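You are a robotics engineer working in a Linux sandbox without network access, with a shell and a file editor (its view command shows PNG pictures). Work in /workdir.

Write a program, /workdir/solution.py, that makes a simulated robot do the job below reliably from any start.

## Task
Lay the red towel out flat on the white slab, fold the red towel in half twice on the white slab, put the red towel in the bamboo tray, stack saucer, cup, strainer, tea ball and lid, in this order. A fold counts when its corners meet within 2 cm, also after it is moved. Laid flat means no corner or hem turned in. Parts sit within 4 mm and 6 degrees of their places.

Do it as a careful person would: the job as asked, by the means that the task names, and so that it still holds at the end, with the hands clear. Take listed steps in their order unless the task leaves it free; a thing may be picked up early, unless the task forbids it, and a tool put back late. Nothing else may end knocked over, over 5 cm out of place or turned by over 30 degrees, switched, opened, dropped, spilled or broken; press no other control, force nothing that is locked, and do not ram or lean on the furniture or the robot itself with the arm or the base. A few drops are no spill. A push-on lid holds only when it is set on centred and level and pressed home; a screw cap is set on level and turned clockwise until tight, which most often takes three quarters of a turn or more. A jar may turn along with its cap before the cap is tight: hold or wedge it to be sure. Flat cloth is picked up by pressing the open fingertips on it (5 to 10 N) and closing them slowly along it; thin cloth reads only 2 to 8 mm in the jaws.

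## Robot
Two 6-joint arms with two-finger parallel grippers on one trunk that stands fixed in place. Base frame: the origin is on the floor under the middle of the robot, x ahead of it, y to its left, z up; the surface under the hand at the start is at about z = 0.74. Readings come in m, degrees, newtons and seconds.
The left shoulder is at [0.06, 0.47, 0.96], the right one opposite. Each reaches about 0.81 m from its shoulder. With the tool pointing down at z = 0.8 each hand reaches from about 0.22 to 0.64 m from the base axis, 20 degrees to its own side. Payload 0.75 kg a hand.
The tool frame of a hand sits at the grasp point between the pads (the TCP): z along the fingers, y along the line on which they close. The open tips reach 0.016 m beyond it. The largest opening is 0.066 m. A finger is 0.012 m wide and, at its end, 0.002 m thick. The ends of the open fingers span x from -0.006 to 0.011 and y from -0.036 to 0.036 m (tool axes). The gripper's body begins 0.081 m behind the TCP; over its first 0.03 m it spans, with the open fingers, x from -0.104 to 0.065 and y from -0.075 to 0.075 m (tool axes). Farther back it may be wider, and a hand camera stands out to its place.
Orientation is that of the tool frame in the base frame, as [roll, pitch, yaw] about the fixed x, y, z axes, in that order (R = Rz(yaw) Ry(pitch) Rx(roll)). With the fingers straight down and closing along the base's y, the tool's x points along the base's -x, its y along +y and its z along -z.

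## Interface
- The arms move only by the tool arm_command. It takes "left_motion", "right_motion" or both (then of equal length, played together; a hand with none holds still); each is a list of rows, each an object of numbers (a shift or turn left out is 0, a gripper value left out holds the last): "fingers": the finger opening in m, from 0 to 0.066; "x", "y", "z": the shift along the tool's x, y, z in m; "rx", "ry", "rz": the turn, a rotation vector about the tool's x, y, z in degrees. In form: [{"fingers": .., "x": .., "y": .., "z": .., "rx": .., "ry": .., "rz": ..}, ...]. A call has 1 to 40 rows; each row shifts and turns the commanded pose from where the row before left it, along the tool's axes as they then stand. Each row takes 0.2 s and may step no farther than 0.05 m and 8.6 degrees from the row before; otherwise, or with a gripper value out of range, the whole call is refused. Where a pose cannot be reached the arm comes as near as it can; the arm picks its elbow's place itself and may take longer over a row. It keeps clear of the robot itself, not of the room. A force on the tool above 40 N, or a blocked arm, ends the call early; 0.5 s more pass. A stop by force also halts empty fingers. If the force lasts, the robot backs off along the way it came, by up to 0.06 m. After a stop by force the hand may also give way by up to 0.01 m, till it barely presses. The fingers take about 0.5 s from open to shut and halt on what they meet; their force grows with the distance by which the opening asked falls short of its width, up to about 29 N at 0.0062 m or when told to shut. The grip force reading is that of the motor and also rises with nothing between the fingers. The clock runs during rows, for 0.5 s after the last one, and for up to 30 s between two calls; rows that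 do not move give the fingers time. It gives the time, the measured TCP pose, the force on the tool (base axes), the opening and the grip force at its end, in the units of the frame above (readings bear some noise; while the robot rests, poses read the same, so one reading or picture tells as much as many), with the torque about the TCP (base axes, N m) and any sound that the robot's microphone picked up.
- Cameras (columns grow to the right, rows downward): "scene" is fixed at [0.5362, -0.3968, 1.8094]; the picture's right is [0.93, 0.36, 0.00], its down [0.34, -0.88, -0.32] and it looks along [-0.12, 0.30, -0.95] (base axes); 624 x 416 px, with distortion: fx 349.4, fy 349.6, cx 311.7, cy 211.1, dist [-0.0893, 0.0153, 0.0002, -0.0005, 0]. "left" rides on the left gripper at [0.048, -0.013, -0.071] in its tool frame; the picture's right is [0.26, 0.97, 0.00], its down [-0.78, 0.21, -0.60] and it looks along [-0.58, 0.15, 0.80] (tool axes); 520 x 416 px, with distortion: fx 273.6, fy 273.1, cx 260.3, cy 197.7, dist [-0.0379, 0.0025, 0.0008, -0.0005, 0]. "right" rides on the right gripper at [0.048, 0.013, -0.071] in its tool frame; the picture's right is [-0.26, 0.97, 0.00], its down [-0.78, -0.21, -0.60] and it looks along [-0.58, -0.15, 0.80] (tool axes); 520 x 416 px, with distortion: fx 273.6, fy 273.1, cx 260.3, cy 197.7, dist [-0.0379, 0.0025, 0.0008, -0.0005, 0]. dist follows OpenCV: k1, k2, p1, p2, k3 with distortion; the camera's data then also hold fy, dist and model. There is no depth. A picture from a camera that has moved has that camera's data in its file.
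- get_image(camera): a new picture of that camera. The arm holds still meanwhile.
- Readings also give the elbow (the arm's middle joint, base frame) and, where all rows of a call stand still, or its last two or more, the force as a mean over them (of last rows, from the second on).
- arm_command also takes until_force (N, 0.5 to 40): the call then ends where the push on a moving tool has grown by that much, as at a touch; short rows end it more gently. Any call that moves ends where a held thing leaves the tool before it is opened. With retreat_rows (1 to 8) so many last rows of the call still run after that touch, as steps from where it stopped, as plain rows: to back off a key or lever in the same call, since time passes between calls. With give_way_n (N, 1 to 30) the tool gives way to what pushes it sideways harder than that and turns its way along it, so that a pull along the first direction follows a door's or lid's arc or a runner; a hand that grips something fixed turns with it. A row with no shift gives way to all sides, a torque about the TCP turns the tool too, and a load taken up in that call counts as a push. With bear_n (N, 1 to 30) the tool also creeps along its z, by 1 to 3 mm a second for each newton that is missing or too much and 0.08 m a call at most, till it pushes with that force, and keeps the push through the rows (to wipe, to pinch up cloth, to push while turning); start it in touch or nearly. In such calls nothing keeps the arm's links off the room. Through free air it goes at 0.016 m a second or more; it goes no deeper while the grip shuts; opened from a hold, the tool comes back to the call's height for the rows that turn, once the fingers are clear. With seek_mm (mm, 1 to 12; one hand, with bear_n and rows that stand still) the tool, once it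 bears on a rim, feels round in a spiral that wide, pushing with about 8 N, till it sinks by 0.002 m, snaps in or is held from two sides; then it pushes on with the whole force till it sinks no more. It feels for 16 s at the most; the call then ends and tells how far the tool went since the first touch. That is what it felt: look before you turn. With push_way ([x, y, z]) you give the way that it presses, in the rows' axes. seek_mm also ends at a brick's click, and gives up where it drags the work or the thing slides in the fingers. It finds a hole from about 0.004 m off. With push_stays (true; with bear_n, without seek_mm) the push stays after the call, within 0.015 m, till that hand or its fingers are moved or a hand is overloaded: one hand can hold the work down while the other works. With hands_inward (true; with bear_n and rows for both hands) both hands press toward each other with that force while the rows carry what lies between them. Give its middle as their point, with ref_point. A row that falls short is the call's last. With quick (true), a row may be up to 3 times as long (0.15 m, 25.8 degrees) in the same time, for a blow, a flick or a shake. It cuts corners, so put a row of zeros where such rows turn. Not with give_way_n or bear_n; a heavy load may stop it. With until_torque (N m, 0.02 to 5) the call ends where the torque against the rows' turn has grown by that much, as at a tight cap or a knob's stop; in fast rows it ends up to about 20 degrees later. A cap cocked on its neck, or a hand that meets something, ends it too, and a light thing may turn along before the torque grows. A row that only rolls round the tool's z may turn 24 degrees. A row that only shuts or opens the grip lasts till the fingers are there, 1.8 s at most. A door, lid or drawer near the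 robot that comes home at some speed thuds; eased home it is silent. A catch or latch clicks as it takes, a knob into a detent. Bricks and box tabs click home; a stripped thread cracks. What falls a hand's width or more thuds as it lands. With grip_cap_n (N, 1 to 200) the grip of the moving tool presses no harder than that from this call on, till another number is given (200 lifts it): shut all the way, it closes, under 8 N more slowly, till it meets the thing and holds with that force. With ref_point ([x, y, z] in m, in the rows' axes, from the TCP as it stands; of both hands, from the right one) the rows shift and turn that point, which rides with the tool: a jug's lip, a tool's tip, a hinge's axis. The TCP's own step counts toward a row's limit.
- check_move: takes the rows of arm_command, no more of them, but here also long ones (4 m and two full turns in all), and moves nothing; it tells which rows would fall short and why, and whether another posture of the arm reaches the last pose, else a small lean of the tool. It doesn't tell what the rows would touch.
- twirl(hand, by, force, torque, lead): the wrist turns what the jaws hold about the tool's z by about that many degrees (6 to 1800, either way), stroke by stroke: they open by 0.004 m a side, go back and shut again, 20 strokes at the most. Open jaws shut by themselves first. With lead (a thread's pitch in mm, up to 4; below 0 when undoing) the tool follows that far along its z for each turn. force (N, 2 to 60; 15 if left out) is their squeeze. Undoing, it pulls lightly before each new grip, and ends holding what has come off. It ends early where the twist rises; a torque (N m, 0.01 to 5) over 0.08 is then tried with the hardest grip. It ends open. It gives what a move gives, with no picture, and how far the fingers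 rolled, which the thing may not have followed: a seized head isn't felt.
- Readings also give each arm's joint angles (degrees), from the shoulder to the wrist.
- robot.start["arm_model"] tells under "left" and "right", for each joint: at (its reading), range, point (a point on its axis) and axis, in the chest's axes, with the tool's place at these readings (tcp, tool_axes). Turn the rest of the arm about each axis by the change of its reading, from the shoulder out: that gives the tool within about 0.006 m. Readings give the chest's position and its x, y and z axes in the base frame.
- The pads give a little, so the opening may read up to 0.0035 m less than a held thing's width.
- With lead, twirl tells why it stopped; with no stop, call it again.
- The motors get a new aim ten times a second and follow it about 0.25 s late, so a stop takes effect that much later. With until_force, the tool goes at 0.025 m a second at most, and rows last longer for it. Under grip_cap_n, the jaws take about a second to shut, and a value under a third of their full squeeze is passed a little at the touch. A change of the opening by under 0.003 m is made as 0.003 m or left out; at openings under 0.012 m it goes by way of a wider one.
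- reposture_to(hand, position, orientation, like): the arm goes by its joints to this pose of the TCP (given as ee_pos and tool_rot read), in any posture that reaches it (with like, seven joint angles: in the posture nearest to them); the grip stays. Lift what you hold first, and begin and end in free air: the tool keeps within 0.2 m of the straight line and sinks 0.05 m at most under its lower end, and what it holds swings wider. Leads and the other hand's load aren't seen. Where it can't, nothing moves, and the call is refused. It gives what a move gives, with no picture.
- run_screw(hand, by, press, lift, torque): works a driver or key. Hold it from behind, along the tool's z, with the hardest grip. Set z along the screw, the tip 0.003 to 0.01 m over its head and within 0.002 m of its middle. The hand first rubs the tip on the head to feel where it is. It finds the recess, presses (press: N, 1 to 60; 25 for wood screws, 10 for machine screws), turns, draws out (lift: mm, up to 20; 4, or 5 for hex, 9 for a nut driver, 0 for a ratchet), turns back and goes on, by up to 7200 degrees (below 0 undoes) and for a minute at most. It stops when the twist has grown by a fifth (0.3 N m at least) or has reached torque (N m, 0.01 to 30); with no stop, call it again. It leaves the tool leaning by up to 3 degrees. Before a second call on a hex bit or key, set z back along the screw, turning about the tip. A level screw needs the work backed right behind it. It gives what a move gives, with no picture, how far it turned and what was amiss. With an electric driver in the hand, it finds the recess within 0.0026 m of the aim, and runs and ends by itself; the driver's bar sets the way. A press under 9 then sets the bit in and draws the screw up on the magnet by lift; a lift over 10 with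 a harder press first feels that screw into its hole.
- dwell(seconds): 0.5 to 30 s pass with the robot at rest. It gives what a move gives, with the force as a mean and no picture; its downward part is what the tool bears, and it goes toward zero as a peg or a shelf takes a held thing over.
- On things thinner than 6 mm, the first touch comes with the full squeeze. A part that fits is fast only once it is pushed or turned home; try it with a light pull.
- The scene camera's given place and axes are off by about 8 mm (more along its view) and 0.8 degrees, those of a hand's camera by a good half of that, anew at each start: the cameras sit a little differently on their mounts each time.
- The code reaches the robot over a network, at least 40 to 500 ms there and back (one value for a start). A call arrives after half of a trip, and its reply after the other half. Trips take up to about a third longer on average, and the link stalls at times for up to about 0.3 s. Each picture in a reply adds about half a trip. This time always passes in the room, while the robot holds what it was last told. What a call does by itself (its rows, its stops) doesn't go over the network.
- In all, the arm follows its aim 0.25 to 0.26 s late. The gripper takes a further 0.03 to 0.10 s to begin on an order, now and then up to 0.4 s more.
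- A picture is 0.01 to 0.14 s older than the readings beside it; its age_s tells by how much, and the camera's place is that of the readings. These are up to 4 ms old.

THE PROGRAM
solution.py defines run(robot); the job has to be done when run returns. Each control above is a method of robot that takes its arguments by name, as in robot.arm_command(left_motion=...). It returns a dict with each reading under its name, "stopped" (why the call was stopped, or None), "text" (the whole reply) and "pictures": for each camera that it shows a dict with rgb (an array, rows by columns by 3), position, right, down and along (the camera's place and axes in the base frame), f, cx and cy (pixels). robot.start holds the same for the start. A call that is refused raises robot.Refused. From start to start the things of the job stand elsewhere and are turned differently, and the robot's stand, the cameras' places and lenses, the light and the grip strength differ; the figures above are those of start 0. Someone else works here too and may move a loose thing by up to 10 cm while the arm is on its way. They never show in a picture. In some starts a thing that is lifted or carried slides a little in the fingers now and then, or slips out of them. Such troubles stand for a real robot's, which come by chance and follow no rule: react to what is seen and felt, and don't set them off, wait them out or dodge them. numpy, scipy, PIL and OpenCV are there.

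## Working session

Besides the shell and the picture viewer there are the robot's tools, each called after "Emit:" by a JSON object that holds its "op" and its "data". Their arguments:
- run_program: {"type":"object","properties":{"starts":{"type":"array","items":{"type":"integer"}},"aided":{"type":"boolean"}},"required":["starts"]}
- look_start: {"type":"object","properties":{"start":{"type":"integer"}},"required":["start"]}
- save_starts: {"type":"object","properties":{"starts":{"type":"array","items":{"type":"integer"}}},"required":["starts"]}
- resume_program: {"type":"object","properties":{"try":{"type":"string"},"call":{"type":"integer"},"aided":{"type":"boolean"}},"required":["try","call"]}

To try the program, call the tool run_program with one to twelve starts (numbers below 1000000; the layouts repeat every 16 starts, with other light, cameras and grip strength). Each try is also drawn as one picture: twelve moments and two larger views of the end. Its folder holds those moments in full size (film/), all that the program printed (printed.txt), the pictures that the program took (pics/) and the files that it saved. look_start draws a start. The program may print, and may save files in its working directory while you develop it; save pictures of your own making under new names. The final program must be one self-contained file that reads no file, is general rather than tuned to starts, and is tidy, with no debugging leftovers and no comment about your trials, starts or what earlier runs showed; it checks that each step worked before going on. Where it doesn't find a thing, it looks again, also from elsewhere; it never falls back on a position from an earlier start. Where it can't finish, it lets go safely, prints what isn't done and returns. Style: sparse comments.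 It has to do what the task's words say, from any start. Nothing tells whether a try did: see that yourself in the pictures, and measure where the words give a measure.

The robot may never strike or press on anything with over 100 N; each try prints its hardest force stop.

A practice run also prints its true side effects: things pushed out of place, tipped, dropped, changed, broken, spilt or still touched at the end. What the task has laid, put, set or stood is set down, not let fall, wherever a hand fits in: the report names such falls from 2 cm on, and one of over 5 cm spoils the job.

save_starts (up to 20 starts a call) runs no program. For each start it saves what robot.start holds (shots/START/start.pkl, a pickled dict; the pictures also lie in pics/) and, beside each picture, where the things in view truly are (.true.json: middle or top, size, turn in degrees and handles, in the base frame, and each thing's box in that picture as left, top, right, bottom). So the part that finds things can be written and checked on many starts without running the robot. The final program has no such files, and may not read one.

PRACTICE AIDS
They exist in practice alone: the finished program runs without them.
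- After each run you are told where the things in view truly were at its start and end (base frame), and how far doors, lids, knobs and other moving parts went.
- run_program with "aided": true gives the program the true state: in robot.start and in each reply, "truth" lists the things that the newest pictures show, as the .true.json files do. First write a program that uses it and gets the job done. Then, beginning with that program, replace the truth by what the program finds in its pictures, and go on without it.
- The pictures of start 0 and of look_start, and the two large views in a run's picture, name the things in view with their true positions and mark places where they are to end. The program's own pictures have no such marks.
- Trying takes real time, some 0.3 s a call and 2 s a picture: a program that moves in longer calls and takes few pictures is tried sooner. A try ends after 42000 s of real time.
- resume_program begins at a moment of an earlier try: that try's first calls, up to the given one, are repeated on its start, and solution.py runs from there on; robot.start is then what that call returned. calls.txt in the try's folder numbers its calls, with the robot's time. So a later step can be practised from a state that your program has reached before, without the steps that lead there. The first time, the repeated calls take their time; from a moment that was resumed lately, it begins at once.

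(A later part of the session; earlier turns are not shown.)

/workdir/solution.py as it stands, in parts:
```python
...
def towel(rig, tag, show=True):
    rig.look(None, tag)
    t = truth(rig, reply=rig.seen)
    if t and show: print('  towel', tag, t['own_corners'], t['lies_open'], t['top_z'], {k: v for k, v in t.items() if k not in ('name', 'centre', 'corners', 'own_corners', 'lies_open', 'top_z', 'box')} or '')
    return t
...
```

```bash
cd /workdir && cat src/cloth.py src/dev.py src/tray.py; cat src/e45.py src/e46.py; cat f2.sh mk.sh; cat variant.txt
```

```text
# ---------------------------------------------------------------- seeing the towel

LONG, SHORT = 0.39, 0.27


def redness(rgb):
    r, g, b = np.moveaxis(rgb, -1, 0)
    return (r - g - 1.35 * np.maximum(g - b, 0)) / (r + 0.08)


class Top:
    """What a view shows of a level square, as seen from above: rows run along x, columns along y."""

    def __init__(self, view, centre, half, step):
        self.view, self.step, self.origin = view, step, np.asarray(centre, float) - [half, half, 0]
        n = int(2 * half / step)
        pixels = view.pixels(self.places(np.stack(np.meshgrid(np.arange(n), np.arange(n)), -1))).astype(np.float32)
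        self.rgb = cv2.remap(view.rgb, pixels, None, cv2.INTER_LINEAR).astype(np.float32) / view.white
        self.seen = cv2.remap(view.clear, pixels, None, cv2.INTER_NEAREST) > 0

    @cached_property
    def open(self):
        return self.shaped(self.seen, cv2.MORPH_ERODE, 0.008)

    @cached_property
    def red(self):
        return redness(self.rgb)

    @cached_property
    def cloth(self):
        pink = self.shaped((self.red > 0.075) & (self.rgb[..., 0] - self.rgb[..., 1] > 0.03) & self.seen, cv2.MORPH_OPEN, 0.002)
        red = self.shaped(pink & (self.red > 0.3), cv2.MORPH_OPEN, 0.004)
        return ndimage.binary_fill_holes(ndimage.binary_propagation(red, mask=self.shaped(pink, cv2.MORPH_CLOSE, 0.012)))

    @cached_property
    def points(self):
        return self.places(np.argwhere(self.cloth)[:, ::-1])

    @cached_property
    def rim(self):
        """Points of the cloth's outline where it is in plain view."""
        return np.concatenate([line[self.value(self.open, line) > 0.99] for line in self.outlines()] + [np.zeros((0, 3))])

    def shaped(self, mask, how, width):
        n = int(width / self.step) | 1
        disc = cv2.getStructuringElement(cv2.MORPH_ELLIPSE, (n, n))
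        return cv2.morphologyEx(mask.astype(np.uint8), how, disc, borderType=cv2.BORDER_CONSTANT, borderValue=0) > 0

    def places(self, pixels):
        pixels = np.asarray(pixels, float)
        return self.origin + self.step * np.stack([pixels[..., 1], pixels[..., 0], 0 * pixels[..., 0]], -1)

    def pixels(self, places):
        return (np.asarray(places, float) - self.origin)[..., 1::-1] / self.step

    def value(self, image, places):
        return sample(image.astype(np.float32), self.pixels(places))

    def outlines(self):
        """Of each piece of cloth, counter-clockwise, a point a millimetre."""
        for line in cv2.findContours(self.cloth.astype(np.uint8), cv2.RETR_EXTERNAL, cv2.CHAIN_APPROX_NONE)[0]:
            if cv2.contourArea(line) * self.step ** 2 > 5e-4:
                line = self.places(ndimage.gaussian_filter1d(line[:, 0].astype(float), 0.8, axis=0, mode='wrap'))
                line = np.r_[line, line[:1]]
                way = np.r_[0, np.cumsum(np.linalg.norm(np.diff(line, axis=0), axis=1))]
                yield np.array([np.interp(np.arange(0, way[-1], 0.001), way, k) for k in line.T]).T

    def grain(self, places):
        """Heading of the stripes there, up to a quarter turn, and how clear it is."""
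        smooth = cv2.GaussianBlur(self.red, (0, 0), 0.0008 / self.step)
        slope = self.value(cv2.Sobel(smooth, -1, 0, 1), places) + 1j * self.value(cv2.Sobel(smooth, -1, 1, 0), places)
        total = np.sum(slope ** 4 / (np.abs(slope) ** 2 + 1e-9))
        return np.degrees(np.angle(total)) / 4, abs(total) / (np.sum(np.abs(slope) ** 2) + 1e-9)


def angles_of(line, span):
    """The inner angle at each point of an outline, between the points that many before and after it."""
    ahead, behind = np.roll(line, -span, 0) - line, np.roll(line, span, 0) - line
    return np.degrees(np.arctan2(np.cross(ahead, behind)[:, 2], np.sum(ahead * behind, 1))) % 360


def straight(points):
    """Middle and direction of the line through the points, and how far they stray from it."""
    middle = points.mean(0)
    way = np.linalg.svd(points - middle)[2][0]
    way *= np.sign(way @ (points[-1] - points[0]))
    return middle, way, float(np.sqrt(np.mean(np.cross(points - middle, way)[:, 2] ** 2)))


class Corner:
    """Where two straight edges of the outline meet. flaw is under 1 for a corner of the towel; ear is how much of its tip is missing."""

    def __init__(self, top, line, k):
        legs = [line[(k + s * np.arange(16, 46)) % len(line)] for s in (1, -1)]
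        legs = [leg[top.value(top.open, leg) > 0.99] for leg in legs]
        self.flaw, self.point = np.inf, line[k]
        if min(map(len, legs)) < 12:
            return
        (p, a, bent_a), (q, b, bent_b) = map(straight, legs)
        self.point = p + a * np.cross(q - p, b)[2] / (np.cross(a, b)[2] + 1e-9)
        self.edges, self.inward = (a, b), unit(a + b)
        self.ear = float(np.linalg.norm(line - self.point, axis=1).min())
        steps = np.arange(0.008, 0.05, 0.001)
        inside = self.point + steps[:, None, None] * a + steps[:, None] * b
        grain, clear = top.grain(inside[top.value(top.cloth & top.open, inside) > 0.99])
        self.flaws = np.array([abs(np.degrees(np.arccos(np.clip(a @ b, -1, 1))) - 90) / 20, max(bent_a, bent_b) / 0.002, self.ear / 0.022,
                               abs(wrap(grain - heading(self.inward) - 45, 90)) / 14, (1 - clear) / 0.7])
        self.flaw = float(self.flaws.max() + 0.1 * self.flaws.sum()) / 1.3


def find_corners(top):
    found = []
    for line in top.outlines():
        angle = angles_of(line, 28)
        peaks = (angle < 135) & (angle == ndimage.minimum_filter1d(angle, 35, mode='wrap')) & (top.value(top.open, line) > 0.99)
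        found += [Corner(top, line, k) for k in np.nonzero(peaks)[0]]
    return sorted((c for c in found if c.flaw < 3), key=lambda c: c.flaw)


def box_of(top):
    """Corners of the least rectangle round the cloth, counter-clockwise."""
    box = np.array([at(p, top.origin[2]) for p in cv2.boxPoints(cv2.minAreaRect(top.points[:, :2].astype(np.float32)))])
    return box if np.cross(box[1] - box[0], box[2] - box[1])[2] > 0 else box[::-1]


class Sheet:
    """The cloth as a four-cornered shape of this size (across, along the heading about yaw).

    Corners run counter-clockwise from the far left one, and each side follows its corner."""

    def __init__(self, top, size=(LONG, SHORT), yaw=0.0):
        line, box = max(top.outlines(), key=len), box_of(top)
        self.share = len(top.points) * top.step ** 2 / np.prod(size)
        self.yaw = yaw + wrap(heading(box[1] - box[0]) - yaw, 90)
        ends = [int(np.argmax(line @ direction(self.yaw + turn))) for turn in (45, 135, 225, 315)]
        sides = [np.roll(line, -a, 0)[:(b - a) % len(line) + 1] - line[a] for a, b in zip(ends, np.roll(ends, -1))]
        self.corners, self.angles = line[ends], ndimage.minimum_filter1d(angles_of(line, 20), 9, mode='wrap')[ends]
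        self.lack = np.tile(size[::-1], 2) - [np.linalg.norm(side[-1]) for side in sides]
        self.dents = np.array([np.abs(np.cross(side, unit(side[-1]))[:, 2]).max() for side in sides])
        print('   sheet %.3f yaw %.0f' % (self.share, self.yaw), self.angles.round(), (self.lack * 1000).round(), (self.dents * 1000).round())


def fit_corner(top, guess, yaw, side, reach=0.1):
    """The right angle near guess at the left (side 1) or right end of an edge from which the cloth lies toward about yaw.

    Gives its point, that heading, and how much of its legs is seen."""
    spots = top.rim[np.linalg.norm(top.rim - guess, axis=1) < 0.2] - guess
    steps = np.arange(-0.06, 0.06, 0.001)
    best = (0.0, guess, yaw)
    for a in yaw + np.arange(-26, 27, 2):
        axes = np.array([direction(a), direction(a - 90 * side)])
        s, t = (spots @ axes.T).T
        ds, dt = s - steps[:, None], t - steps[:, None]
        near = [np.clip(1 - np.abs(d) / 0.003, 0, 1) for d in (ds, dt)]
        rear, flank = near[0] @ between(dt, 0, reach).T, between(ds, 0, 0.045) @ near[1].T
        beyond = between(ds, -0.03, -0.004) @ between(dt, -0.02, 0.04).T + between(ds, -0.004, 0.03) @ between(dt, -0.02, -0.004).T
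        score = np.sqrt(rear * flank) - 0.5 * beyond
        i, j = np.unravel_index(score.argmax(), score.shape)
        if score[i, j] > best[0]:
            best = (score[i, j], at(guess + np.array([steps[i], steps[j]]) @ axes, guess[2]), a)
    return best[1], best[2], best[0]


def between(values, low, high):
    return ((values > low) & (values < high)).astype(float)

import pickle
np.set_printoptions(precision=4, suppress=True, linewidth=200)
LOG, MOVES = [], []
def truth(rig, name='red towel', reply=None):
    for t in (reply or rig.last).get('truth') or []:
        if t['name'] == name: return t
_look = Rig.look
def look(self, hand=None, tag=''):
    v = _look(self, hand); LOG[-1].update(p=v.p, R=v.R, tag=tag, table=self.table); return v
Rig.look = look
_picture = Rig.picture
def picture(self, cam, tag=''):
    pic = _picture(self, cam)
    LOG.append(dict(tag=tag, cam=cam, pic=dict(pic, rgb=cv2.imencode('.jpg', pic['rgb'], [cv2.IMWRITE_JPEG_QUALITY, 93, cv2.IMWRITE_JPEG_SAMPLING_FACTOR, cv2.IMWRITE_JPEG_SAMPLING_FACTOR_444])[1]), truth=self.seen.get('truth'), q={h.name: h.q.copy() for h in self.hands}, gap={h.name: h.gap for h in self.hands}, off={h.name: h.offset.copy() for h in self.hands}, clock=self.last['clock'], call=len(MOVES)))
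    return pic
Rig.picture = picture
_send = Rig.send
def send(self, tracks, **o):
    n = len(next(iter(tracks.values())))
    least = min(space(*(h.balls(*h.forward((tracks[h][k][0] if h in tracks else h.q) + h.offset), (tracks[h][k][1] if h in tracks else None) or h.gap) for h in self.hands)) for k in range(n - 1, -1, -2))
    if least < 0.012: print('!! hands %.0f mm apart' % (least * 1000), self.last['clock'])
    ok = _send(self, tracks, **o)
    MOVES.append({h.name: dict(aim=h.aim.copy(), goal=h.goal[0], order=h.order.copy(), q=h.q.copy(), F=h.force.copy(), gap=h.gap, moved=h in tracks, tip=h.tip) for h in self.hands} | dict(ok=ok, stopped=self.last['stopped'], clock=self.last['clock'], text=self.last['text'], n=len(next(iter(tracks.values()))), o=o))
    if not ok and not o.get('until_force') and 'held thing' not in str(self.last['stopped']): print('!! call not played', self.last['clock'], self.last['stopped'], [l for l in self.last['text'].split('\n') if 'short' in l])
    return ok
Rig.send = send
def state(rig, tag, h=None):
    s = '%-8s t=%.0f ' % (tag, rig.last['clock'])
    for k in ([h] if h else rig.hands):
        s += '%s %s gap %.4f F %s | ' % (k.name[0], k.tip, k.gap, k.force)
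    print(s)
def towel(rig, tag, show=True):
    rig.look(None, tag)
    t = truth(rig, reply=rig.seen)
    if t and show: print('  towel', tag, t['own_corners'], t['lies_open'], t['top_z'], {k: v for k, v in t.items() if k not in ('name', 'centre', 'corners', 'own_corners', 'lies_open', 'top_z', 'box')} or '')
    return t
def save(**extra):
    pickle.dump(dict(pics=LOG, moves=MOVES, **extra), open('log.pkl', 'wb'))

def mine(rig, p):
    s = np.array(truth(rig, 'white slab', rig.start0)['top'])
    return (np.array(p) - s) @ about_z(rig.slab_yaw).T + rig.slab
def corners_now(rig, tag, show=True):
    t = towel(rig, tag, False); c = mine(rig, t['own_corners'])
    if show: print('  towel', tag, (c * 1000).round().astype(int).tolist(), t['lies_open'], t['top_z'])
    return c
def keep(rig):
    return dict(border=rig.border, table=rig.table, slab=rig.slab, slab_yaw=rig.slab_yaw, scene=rig.scene, hands={h.name: (h.offset, h.shift, h.mount, h.fingers) for h in rig.hands},
                white={h.name if h else 'scene': w for h, w in rig.white.items()})
def resume(rig, run):
    if len(run) == 3:
        import glob
        key = lambda st: np.round(st['pictures']['scene']['position'] if 'scene' in st.get('pictures', {}) else rig.robot.get_image(camera='scene')['pictures']['scene']['position'], 4).tolist()
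        me = key({})
        run = next(d.split('/')[-2] for d in glob.glob(f'/workdir/runs/{run}_start*/log.pkl') if key(pickle.load(open(d, 'rb'))['start0']) == me)
    S = pickle.load(open(f'/workdir/runs/{run}/log.pkl', 'rb'))
    rig.start0 = S.get('start0', S['start']); S = S['state']
    rig.table, rig.slab, rig.slab_yaw, rig.scene = S['table'], S['slab'], S['slab_yaw'], S['scene']
    rig.white = {None: S['white']['scene']}; rig.border = S.get('border') or rig.slab[1] + 0.24
    for h in rig.hands:
        h.offset, h.shift, h.mount, h.fingers = S['hands'][h.name]; rig.white[h] = S['white'][h.name]

def run(robot):
    dog = threading.Timer(float(open('/workdir/dog.txt').read()), lambda: (save(start=robot.start, start0=rig.start0, state=keep(rig)), os._exit(3))); dog.daemon = True; dog.start()
    rig = Rig(robot); rig.start0 = robot.start
    try: job(rig)
    except Trouble as e: print('TROUBLE', e)
    finally: save(start=robot.start, start0=rig.start0, state=keep(rig))

def variant():
    lines = open('/workdir/variant.txt').read().strip().split('\n')
    open('/workdir/variant.txt', 'w').write('\n'.join(lines[1:]) + '\n')
    print('VARIANT', lines[0]); return eval(lines[0])
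def spreadof(rig, tag):
    t = towel(rig, tag, False); c = mine(rig, t['own_corners'])
    d = max(dist(a, b) for a in c for b in c)
    print('  %s spread %.0f' % (tag, d * 1000), ((c - at(c.mean(0), rig.table)) * 1000).round().astype(int).tolist(), 'at', c.mean(0)[:2].round(3), t['lies_open'], t['top_z'])
    return c, mine(rig, t['corners'])
def press_open(rig, hands, to=0.064, force=3):
    down = {h: h.aim for h in hands}
    rig.send({h: [(h.pushing(-force * UP), o) for o in np.linspace(0, to, int(to / 0.008) + 1)] for h in hands}, free=False)
    for h in hands: h.aim = down[h]
    rig.go({h: (h.goal[0] + 0.05 * UP,) for h in hands}, step=0.015)
def audit(rig, path, gap=0.01):
    L, R = rig.hands
    print('  audit', [('' if all(h.reaches(*p[h][:2], 1) for h in p) else 'X', round(space(*(h.balls(*p[h][:2], gap) for h in rig.hands)) * 1000),
          round(min((b[0][:, 2] - b[1])[:14].min() - rig.table for b in (h.balls(*p[h][:2], gap) for h in rig.hands)) * 1000)) for p in path])
    return path
def true_tray(rig):
    rig.look(None, 'tray'); t = truth(rig, 'towel tray', rig.seen)
    return at(mine(rig, t['top']), rig.table), wrap(t['yaw'] + 90 + np.degrees(rig.slab_yaw), 180)
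def off_truth(rig, part, foot, axis):
    t = truth(rig, {'saucer': 'green saucer', 'cup': 'green tea cup', 'strainer': 'tea strainer', 'tea ball': 'pressed tea ball', 'lid': 'green cup lid'}[part.name], rig.seen)
    return '' if not t else 'T%s t%d' % (((foot + axis * part.height / 2 - mine(rig, t['centre'])) * 1000).round(1), t['tilt'])
def tea_report(rig):
    T = {t['name']: t for d in LOG for t in d['truth'] or []}
    c = [np.array(T[n]['centre']) for n in ('green saucer', 'green tea cup', 'tea strainer', 'pressed tea ball', 'green cup lid')]
    print('TEA', [('%.1f' % (dist(c[a], c[b]) * 1000), '%.0f' % ((c[a][2] - c[b][2]) * 1000)) for a, b in ((1, 0), (2, 1), (3, 2), (4, 2))], rig.last['clock'])
import builtins, io
_out = open('mine.txt', 'w')
def print(*a, **k):
    builtins.print(*a, **k, file=_out); _out.flush()
    if str(a[0]).startswith(('TEA', 'TROUBLE', 'RESULT')): builtins.print(*a, **k)
def tell(rig, tag):
    t = truth(rig, reply=rig.seen)
    if t: print('  [%s t=%.0f]' % (tag, rig.last['clock']), ((mine(rig, t['own_corners']) - rig.table * UP) * 1000).round().astype(int).tolist(), 'open', t['lies_open'], 'top', t['top_z'])
    return t

def from_corner(rig, p):
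    t = truth(rig, reply=rig.seen)
    if not t: return ''
    d = np.linalg.norm(mine(rig, t['own_corners']) - p, axis=1); return 'T c%d %.0f' % (d.argmin(), d.min() * 1000)
def held_corners(rig):
    if not rig.robot.start.get('truth'): return ''
    rig.look(None, 'taut'); return [from_corner(rig, h.tip) for h in rig.hands]
import threading, os
def layers(rig, tag, origin, yaw, fresh=True):
    if not rig.robot.start.get('truth') and not rig.seen.get('truth'): return
    if fresh: rig.look(None, tag)
    t = truth(rig, reply=rig.seen)
    if not t: return print('  ', tag, 'hidden')
    c = mine(rig, t['own_corners']); A = np.array([direction(yaw), direction(yaw + 90), UP]).T
    f = lambda p: ((p - at(origin, rig.table)) @ A * 1000).round().astype(int).tolist()
    d = lambda a, b: round(np.linalg.norm(c[a] - c[b]) * 1000)
    print(tag, 't=%.0f' % rig.last['clock'], 'pairs', d(0, 1), d(2, 3), 'cross', d(0, 3), d(1, 2), 'all', max(d(a, b) for a in range(4) for b in range(4)), f(c), *(['hands', f(rig.left.tip), f(rig.right.tip), rig.left.gap, rig.right.gap] if fresh else []))
def close_look(rig, tag, middle, yaw, width):
    spots = {h: at(middle + 0.015 * direction(yaw) + h.side * max(width / 2, 0.1) * direction(yaw + 90), rig.table + 0.09) for h in rig.hands}
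    rig.go({h: (h.goal[0], h.ease(h.goal[0], tool(yaw)), OPEN) for h in rig.hands}, turn=7)
    rig.go({h: (p, h.ease(p, tool(yaw)), OPEN) for h, p in spots.items()}, rest=1)
    for h in rig.hands: rig.look(h, tag)
def pile(rig, tag, yaw, fresh=True):
    if not rig.robot.start.get('truth') and not rig.seen.get('truth'): return
    if fresh: rig.look(None, tag)
    t = truth(rig, reply=rig.seen)
    if t:
        c = mine(rig, t['own_corners']); layers(rig, tag, c.mean(0), yaw, False); print('      at', (c.mean(0)[:2] * 1000).round(), 'top', t['top_z'], 'gap', rig.right.gap)


# ---------------------------------------------------------------- the tray

TRAY, WALL = (0.26, 0.2), 0.007


def find_box(top, mask, size):
    """Centre and heading of the rectangle of this size that mask fills best, and how well (1 at most)."""
    n = len(mask)
    inner = tuple(int(round(s / top.step)) | 1 for s in size[::-1])
    outer = tuple(s + 2 * int(0.012 / top.step) for s in inner)
    best = (-1.0, None, 0.0)
    for steps in (np.arange(-88.0, 90, 4), np.arange(-3, 3.1, 0.5)):
        for yaw in best[2] + steps:
            M = cv2.getRotationMatrix2D((n / 2, n / 2), -yaw, 1)
            level = cv2.warpAffine(mask.astype(np.float32), M, (n, n))
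            a, b = (cv2.boxFilter(level, -1, k, normalize=False, borderType=cv2.BORDER_CONSTANT) for k in (inner, outer))
            score = a / np.prod(inner) - 0.5 * (b - a) / (np.prod(outer) - np.prod(inner))
            if score.max() > best[0]:
                spot = np.argwhere(score > score.max() - 0.005).mean(0)
                best = (score.max(), top.places(cv2.invertAffineTransform(M) @ [spot[1], spot[0], 1]), yaw)
    return best[1], wrap(best[2], 180), best[0]


def tray_in(view, around):
    top = Top(view, around + 0.018 * UP, 0.4, 0.003)
    wood = top.seen & bamboo(cv2.GaussianBlur(top.rgb, (0, 0), 1))
    filled = ndimage.binary_fill_holes(top.shaped(wood | top.cloth, cv2.MORPH_CLOSE, 0.012))
    filled &= ndimage.distance_transform_edt(~top.shaped(wood, cv2.MORPH_OPEN, 0.009)) * top.step < 0.09
    centre, yaw, fit = find_box(top, np.where(top.seen, filled * (1 - 0.3 * top.cloth), 0.4), TRAY)
    print('   tray', centre, yaw, round(fit, 2))
    return (at(centre, around[2]), yaw) if fit > 0.55 else None


def find_tray(rig):
    """Centre of the tray and heading of its long side."""
    h, beside = rig.right, rig.slab - [0, 0.38, 0]
    rough = tray_in(rig.look(), beside)
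    spots = [rough[0] if rough else beside, beside + [0.1, -0.12, 0], beside + [0, 0.15, 0]]
    for _ in range(6):
        spot = spots.pop(0)
        rig.go({h: (*carry(h, spot + [-0.08, 0, 0.33], 0, 0), OPEN)}, rest=1)
        found = tray_in(rig.look(h, 'tray'), spot)
        if found and dist(found[0], spot) < 0.04:
            return found
        spots = [found[0]] + spots if found else spots + [spot]
    raise Trouble('the tray was not found')


def slide_tray(rig, goal, within):
    """Draws the tray by the middle of its right rim to goal (centre, heading). Gives where it took it from."""
    h, first = rig.right, None
    for _ in range(5):
        now = find_tray(rig)
        if dist(now[0], goal[0]) < within and abs(now[1] - goal[1]) < 6:
            return first or now
        (p, R), (p2, R2) = [(c - (TRAY[1] - WALL) / 2 * direction(yaw + 90) + 0.011 * UP, tool(yaw)) for c, yaw in (now, goal)]
        rig.go({h: [(p + 0.1 * UP, R, 0.036), (p + 0.03 * UP,)]})
        rig.settle([h], 0.003)
        rig.go({h: (p,)}, step=0.012, free=False)
        rig.fingers([h], 0)
        if 0.003 < h.gap < 0.012:
            first = first or now
            rig.go({h: (p2 + 0.002 * UP, R2)}, step=0.02, turn=4, free=False)
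        rig.fingers([h], 0.024)
        rig.go({h: (h.goal[0] + 0.1 * UP,)})
    raise Trouble('the tray could not be moved')

def job(rig):
    survey(rig); park(rig)
    home = slide_tray(rig, (np.array([nearest_x(rig) + 0.182, min(-0.45, rig.slab[1] - 0.43), rig.table]), 0.0), 0.02)
    for _ in range(3):
        try:
            if rig.last['clock'] > 620: return print('RESULT out of time')
            sheet = flatten(rig); break
        except Slip: print('  flatten failed')
    else: return print('RESULT not flat')
    t = truth(rig, reply=rig.seen); print('RESULT flat', t['lies_open'], t['top_z'], rig.last['clock'])
    try: stow(rig, second_fold(rig, first_fold(rig, sheet)))
    except Slip:
        import traceback; print('RESULT slip', traceback.format_exc().split('\n')[3:-2:2]); return
    slide_tray(rig, home, 0.012); park(rig); layers(rig, 'RESULT end', home[0], home[1] - 90)

def job(rig):
    resume(rig, '087'); V.update(variant())
    sheet = Sheet(stand_back(rig, 'laid'))
    try: stow(rig, second_fold(rig, first_fold(rig, sheet)))
    except Slip:
        import traceback; print('RESULT slip', [l.split(', ', 1)[1] for l in traceback.format_exc().split('\n') if 'File' in l][1:])
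cd /workdir; r=$1; cat runs/$r/mine.txt | cut -c1-170 | tail -n +4 | grep -v -E "border|^  \[";  H=0.15 ST=0.0009 C=5 CUT=0.05 rm -f v/m.png v/a.png; H=0.16 ST=0.001 C=6 CUT=0.05 python3 zz.py $r:${2:-drawn,fold2,dragged,stowed}; cp v/m.png v/a.png; W=${W:-330} C=6 python3 raw.py $r:${3:-x,over,hover}; python3 cat2.py; date
#!/bin/bash
cd /workdir; f=""; for n in "$@"; do f="$f src/$n.py"; done; cat $f > solution.py; python3 -m py_compile solution.py && date
```

```bash
cd /workdir
cat runs/099_start0/mine.txt | cut -c1-220; grep -n -A14 "def stroke" runs/095_start0/solution.py; cat callat.py
```

```text
VARIANT dict()
  [laid t=178] [[551, 155, 5], [536, -236, 1], [270, -236, 2], [287, 141, 20]] open 0.96 top 0.76
   border 0.236
   sheet 0.999 yaw -2 [ 99. 104.  99. 110.] [8. 8. 7. 1.] [3. 6. 8. 5.]
  [slid t=192] [[547, 97, 5], [535, -291, 1], [267, -297, 2], [280, 88, 21]] open 0.96 top 0.761
   border 0.236
   sheet 1.019 yaw -2 [103. 106. 100.  95.] [ 4. -0.  0.  3.] [ 4.  4. 11.  5.]
    corner left [547.  96.] yaw -93 legs 35
    corner right [277.  92.] yaw -87 legs 38
   pleat left 19.0 0.0137 [ 4.1 -1.9  2.1] [ 9.5 -7.8  3.3]
   pleat right 6 0.0138 [1.6 1.4 1.6] [-4.1 -7.1 13.9]
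taken t=205 pairs 334 339 cross 264 265 all 433 [[48, 129, 1], [382, 117, 1], [381, -148, 2], [43, -134, 19]] hands [51, 113, 2] [48, -112, 2] 0.0103 0.0046
hang t=215 pairs 342 357 cross 266 260 all 438 [[-27, 129, 372], [-32, 122, 30], [-2, -136, 28], [-40, -137, 383]] hands [-25, 115, 375] [-26, -115, 373] 0.0105 0.0024
land t=218 pairs 278 297 cross 267 265 all 394 [[-100, 128, 269], [-27, 120, 1], [-18, -145, 4], [-102, -138, 289]] hands [-96, 113, 270] [-96, -116, 274] 0.0103 0.0024
land t=221 pairs 235 253 cross 267 267 all 365 [[-183, 129, 178], [-28, 120, 1], [-19, -147, 4], [-184, -137, 196]] hands [-179, 115, 178] [-181, -114, 179] 0.0103 0.0024
    over left [543.  84.] yaw -127 legs 13
    over right [ 409. -153.] yaw 55 legs 48
over -39 285 t=224 pairs 133 152 cross 266 267 all 308 [[-122, 136, 94], [-27, 134, 1], [-1, -132, 4], [-108, -129, 112]]
    over left [556.  74.] yaw -125 legs 27
    over right [ 412. -151.] yaw 57 legs 50
over -33 267 t=226 pairs 78 108 cross 265 267 all 286 [[-53, 132, 59], [0, 133, 1], [-2, -135, 4], [-82, -130, 77]]
    over left [556.  73.] yaw -127 legs 31
    over right [ 410. -151.] yaw 57 legs 45
over -33 267 t=228 pairs 63 71 cross 266 267 all 278 [[-58, 130, 30], [-2, 133, 1], [-1, -134, 3], [-59, -136, 45]]
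down t=230 pairs 52 58 cross 267 265 all 277 [[-52, 130, 8], [-1, 123, 1], [-1, -142, 4], [-53, -135, 29]] hands [-49, 116, 8] [-49, -113, 12] 0.0103 0.0024
opened t=234 pairs 45 55 cross 270 267 all 275 [[-44, 130, 12], [-1, 125, 1], [-1, -142, 4], [-52, -139, 26]] hands [-27, 114, 27] [-31, -115, 26] 0.0499 0.0503
opened t=238 pairs 46 44 cross 267 267 all 276 [[-44, 131, 12], [0, 125, 1], [-1, -142, 4], [-39, -135, 26]] hands [-19, 117, 53] [-21, -115, 55] 0.0238 0.0243
  [fold1 t=243] [[523, 103, 12], [557, 74, 1], [410, -149, 3], [381, -123, 26]] open 0.49 top 0.766
   border 0.236
   sheet 1.028 yaw 55 [104. 116. 104. 122.] [-6.  6.  6. 17.] [ 8.  5.  7. 10.]
RESULT fold1 t=243 pairs 46 45 cross 267 267 all 276 [[-44, 131, 12], [0, 125, 1], [-1, -142, 3], [-40, -136, 26]]
    corner left [249. -42.] yaw 55 legs 61
    corner right [ 409. -152.] yaw 57 legs 56
!! call not played 253.5 stopped in row 8 (right hand): the force on the tool passed its limit at 40 N (the readings are from after the stop); the commanded pose is now the measured one []
   pleat left 6 0.0133 [3.1 0.1 1.6] [-0.2 -3.2  6. ]
   pleat right -22 0.0133 [-0.5 -3.5  2.6] [-10.7 -10.8  18.1]
taken t=259 pairs 48 20 cross 229 223 all 231 [[270, -49, 11], [267, -96, 1], [44, -97, 12], [46, -89, 30]] hands [52, 71, 2] [49, -76, 2] 0.0046 0.0043
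    over left [418.  60.] yaw -60 legs 27
    over right [ 487. -105.] yaw 122 legs 8
over 21 180 t=267 pairs 49 19 cross 184 177 all 185 [[7, -52, 11], [11, -100, 1], [-139, -119, 93], [-138, -110, 110]]
    over left [419.  60.] yaw -63 legs 30
    over right [487. -97.] yaw 99 legs 8
over 25 180 t=270 pairs 48 20 cross 144 139 all 149 [[-3, -53, 11], [-4, -100, 1], [-112, -87, 86], [-110, -79, 104]]
    over left [419.  58.] yaw -67 legs 29
    over right [490. -77.] yaw 135 legs 11
over 25 178 t=272 pairs 48 20 cross 98 88 all 102 [[-4, -52, 12], [-5, -99, 1], [-70, -93, 60], [-69, -83, 78]]
    over left [420.  57.] yaw -69 legs 28
    over right [485. -77.] yaw 127 legs 10
over 25 177 t=274 pairs 48 20 cross 74 63 all 76 [[-3, -53, 13], [-5, -99, 1], [-57, -92, 37], [-56, -83, 55]]
RESULT slip ['line 1451, in second_fold']
1469:def stroke(rig, pin, yaw, apart, lifts, force):
1470-    """The rear fingertips hold the cloth on this line while the front ones open over it, higher by these lifts."""
1471-    rig.go({h: [(*on_side(rig, pin + ahead * direction(yaw), yaw, height, apart)[h], 0.004) for ahead, height in ((-0.012, 0.06), (-0.012, 0.028), (0.002, 0.012), (0.002, 0.004))]
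1472-            for h in rig.hands}, step=0.01, free=False)
1473-    rig.look(rig.right, 'x')
1474-    for part in (slice(0, 4), slice(4, 9)):
1475-        tracks = {h: [] for h in rig.hands}
1476-        for gap in np.linspace(0.004, OPEN, 9)[part]:
1477-            for h, pose in on_side(rig, pin + gap / 2 * direction(yaw), yaw, 0.005 + np.interp(gap, *lifts) / 2, apart, np.degrees(np.interp(gap, *lifts) / gap)).items():
1478-                h.aim = h.inverse(*pose, h.aim + h.offset) - h.offset
1479-                tracks[h].append((h.pushing(-force * UP), gap))
1480-        rig.send(tracks, free=False)
1481-        rig.look(rig.right, 'x')
1482-    rig.go({h: (h.tip + 0.06 * UP,) for h in rig.hands}, step=0.02)
1483-
import pickle,sys
# callat.py run:picture ... : the call number before that picture
for a in sys.argv[1:]:
    r,k=a.split(':');D=pickle.load(open(f'runs/{r}/log.pkl','rb'))
    d=D['pics'][int(k)] if k.lstrip('-').isdigit() else next(d for d in D['pics'] if d['tag']==k)
    L=[l.split() for l in open(f'runs/{r}/calls.txt') if l[0].isdigit()]
    print(a,min((l for l in L if l[3]!='get_image'),key=lambda l:abs(float(l[1])-d['clock'])))
```

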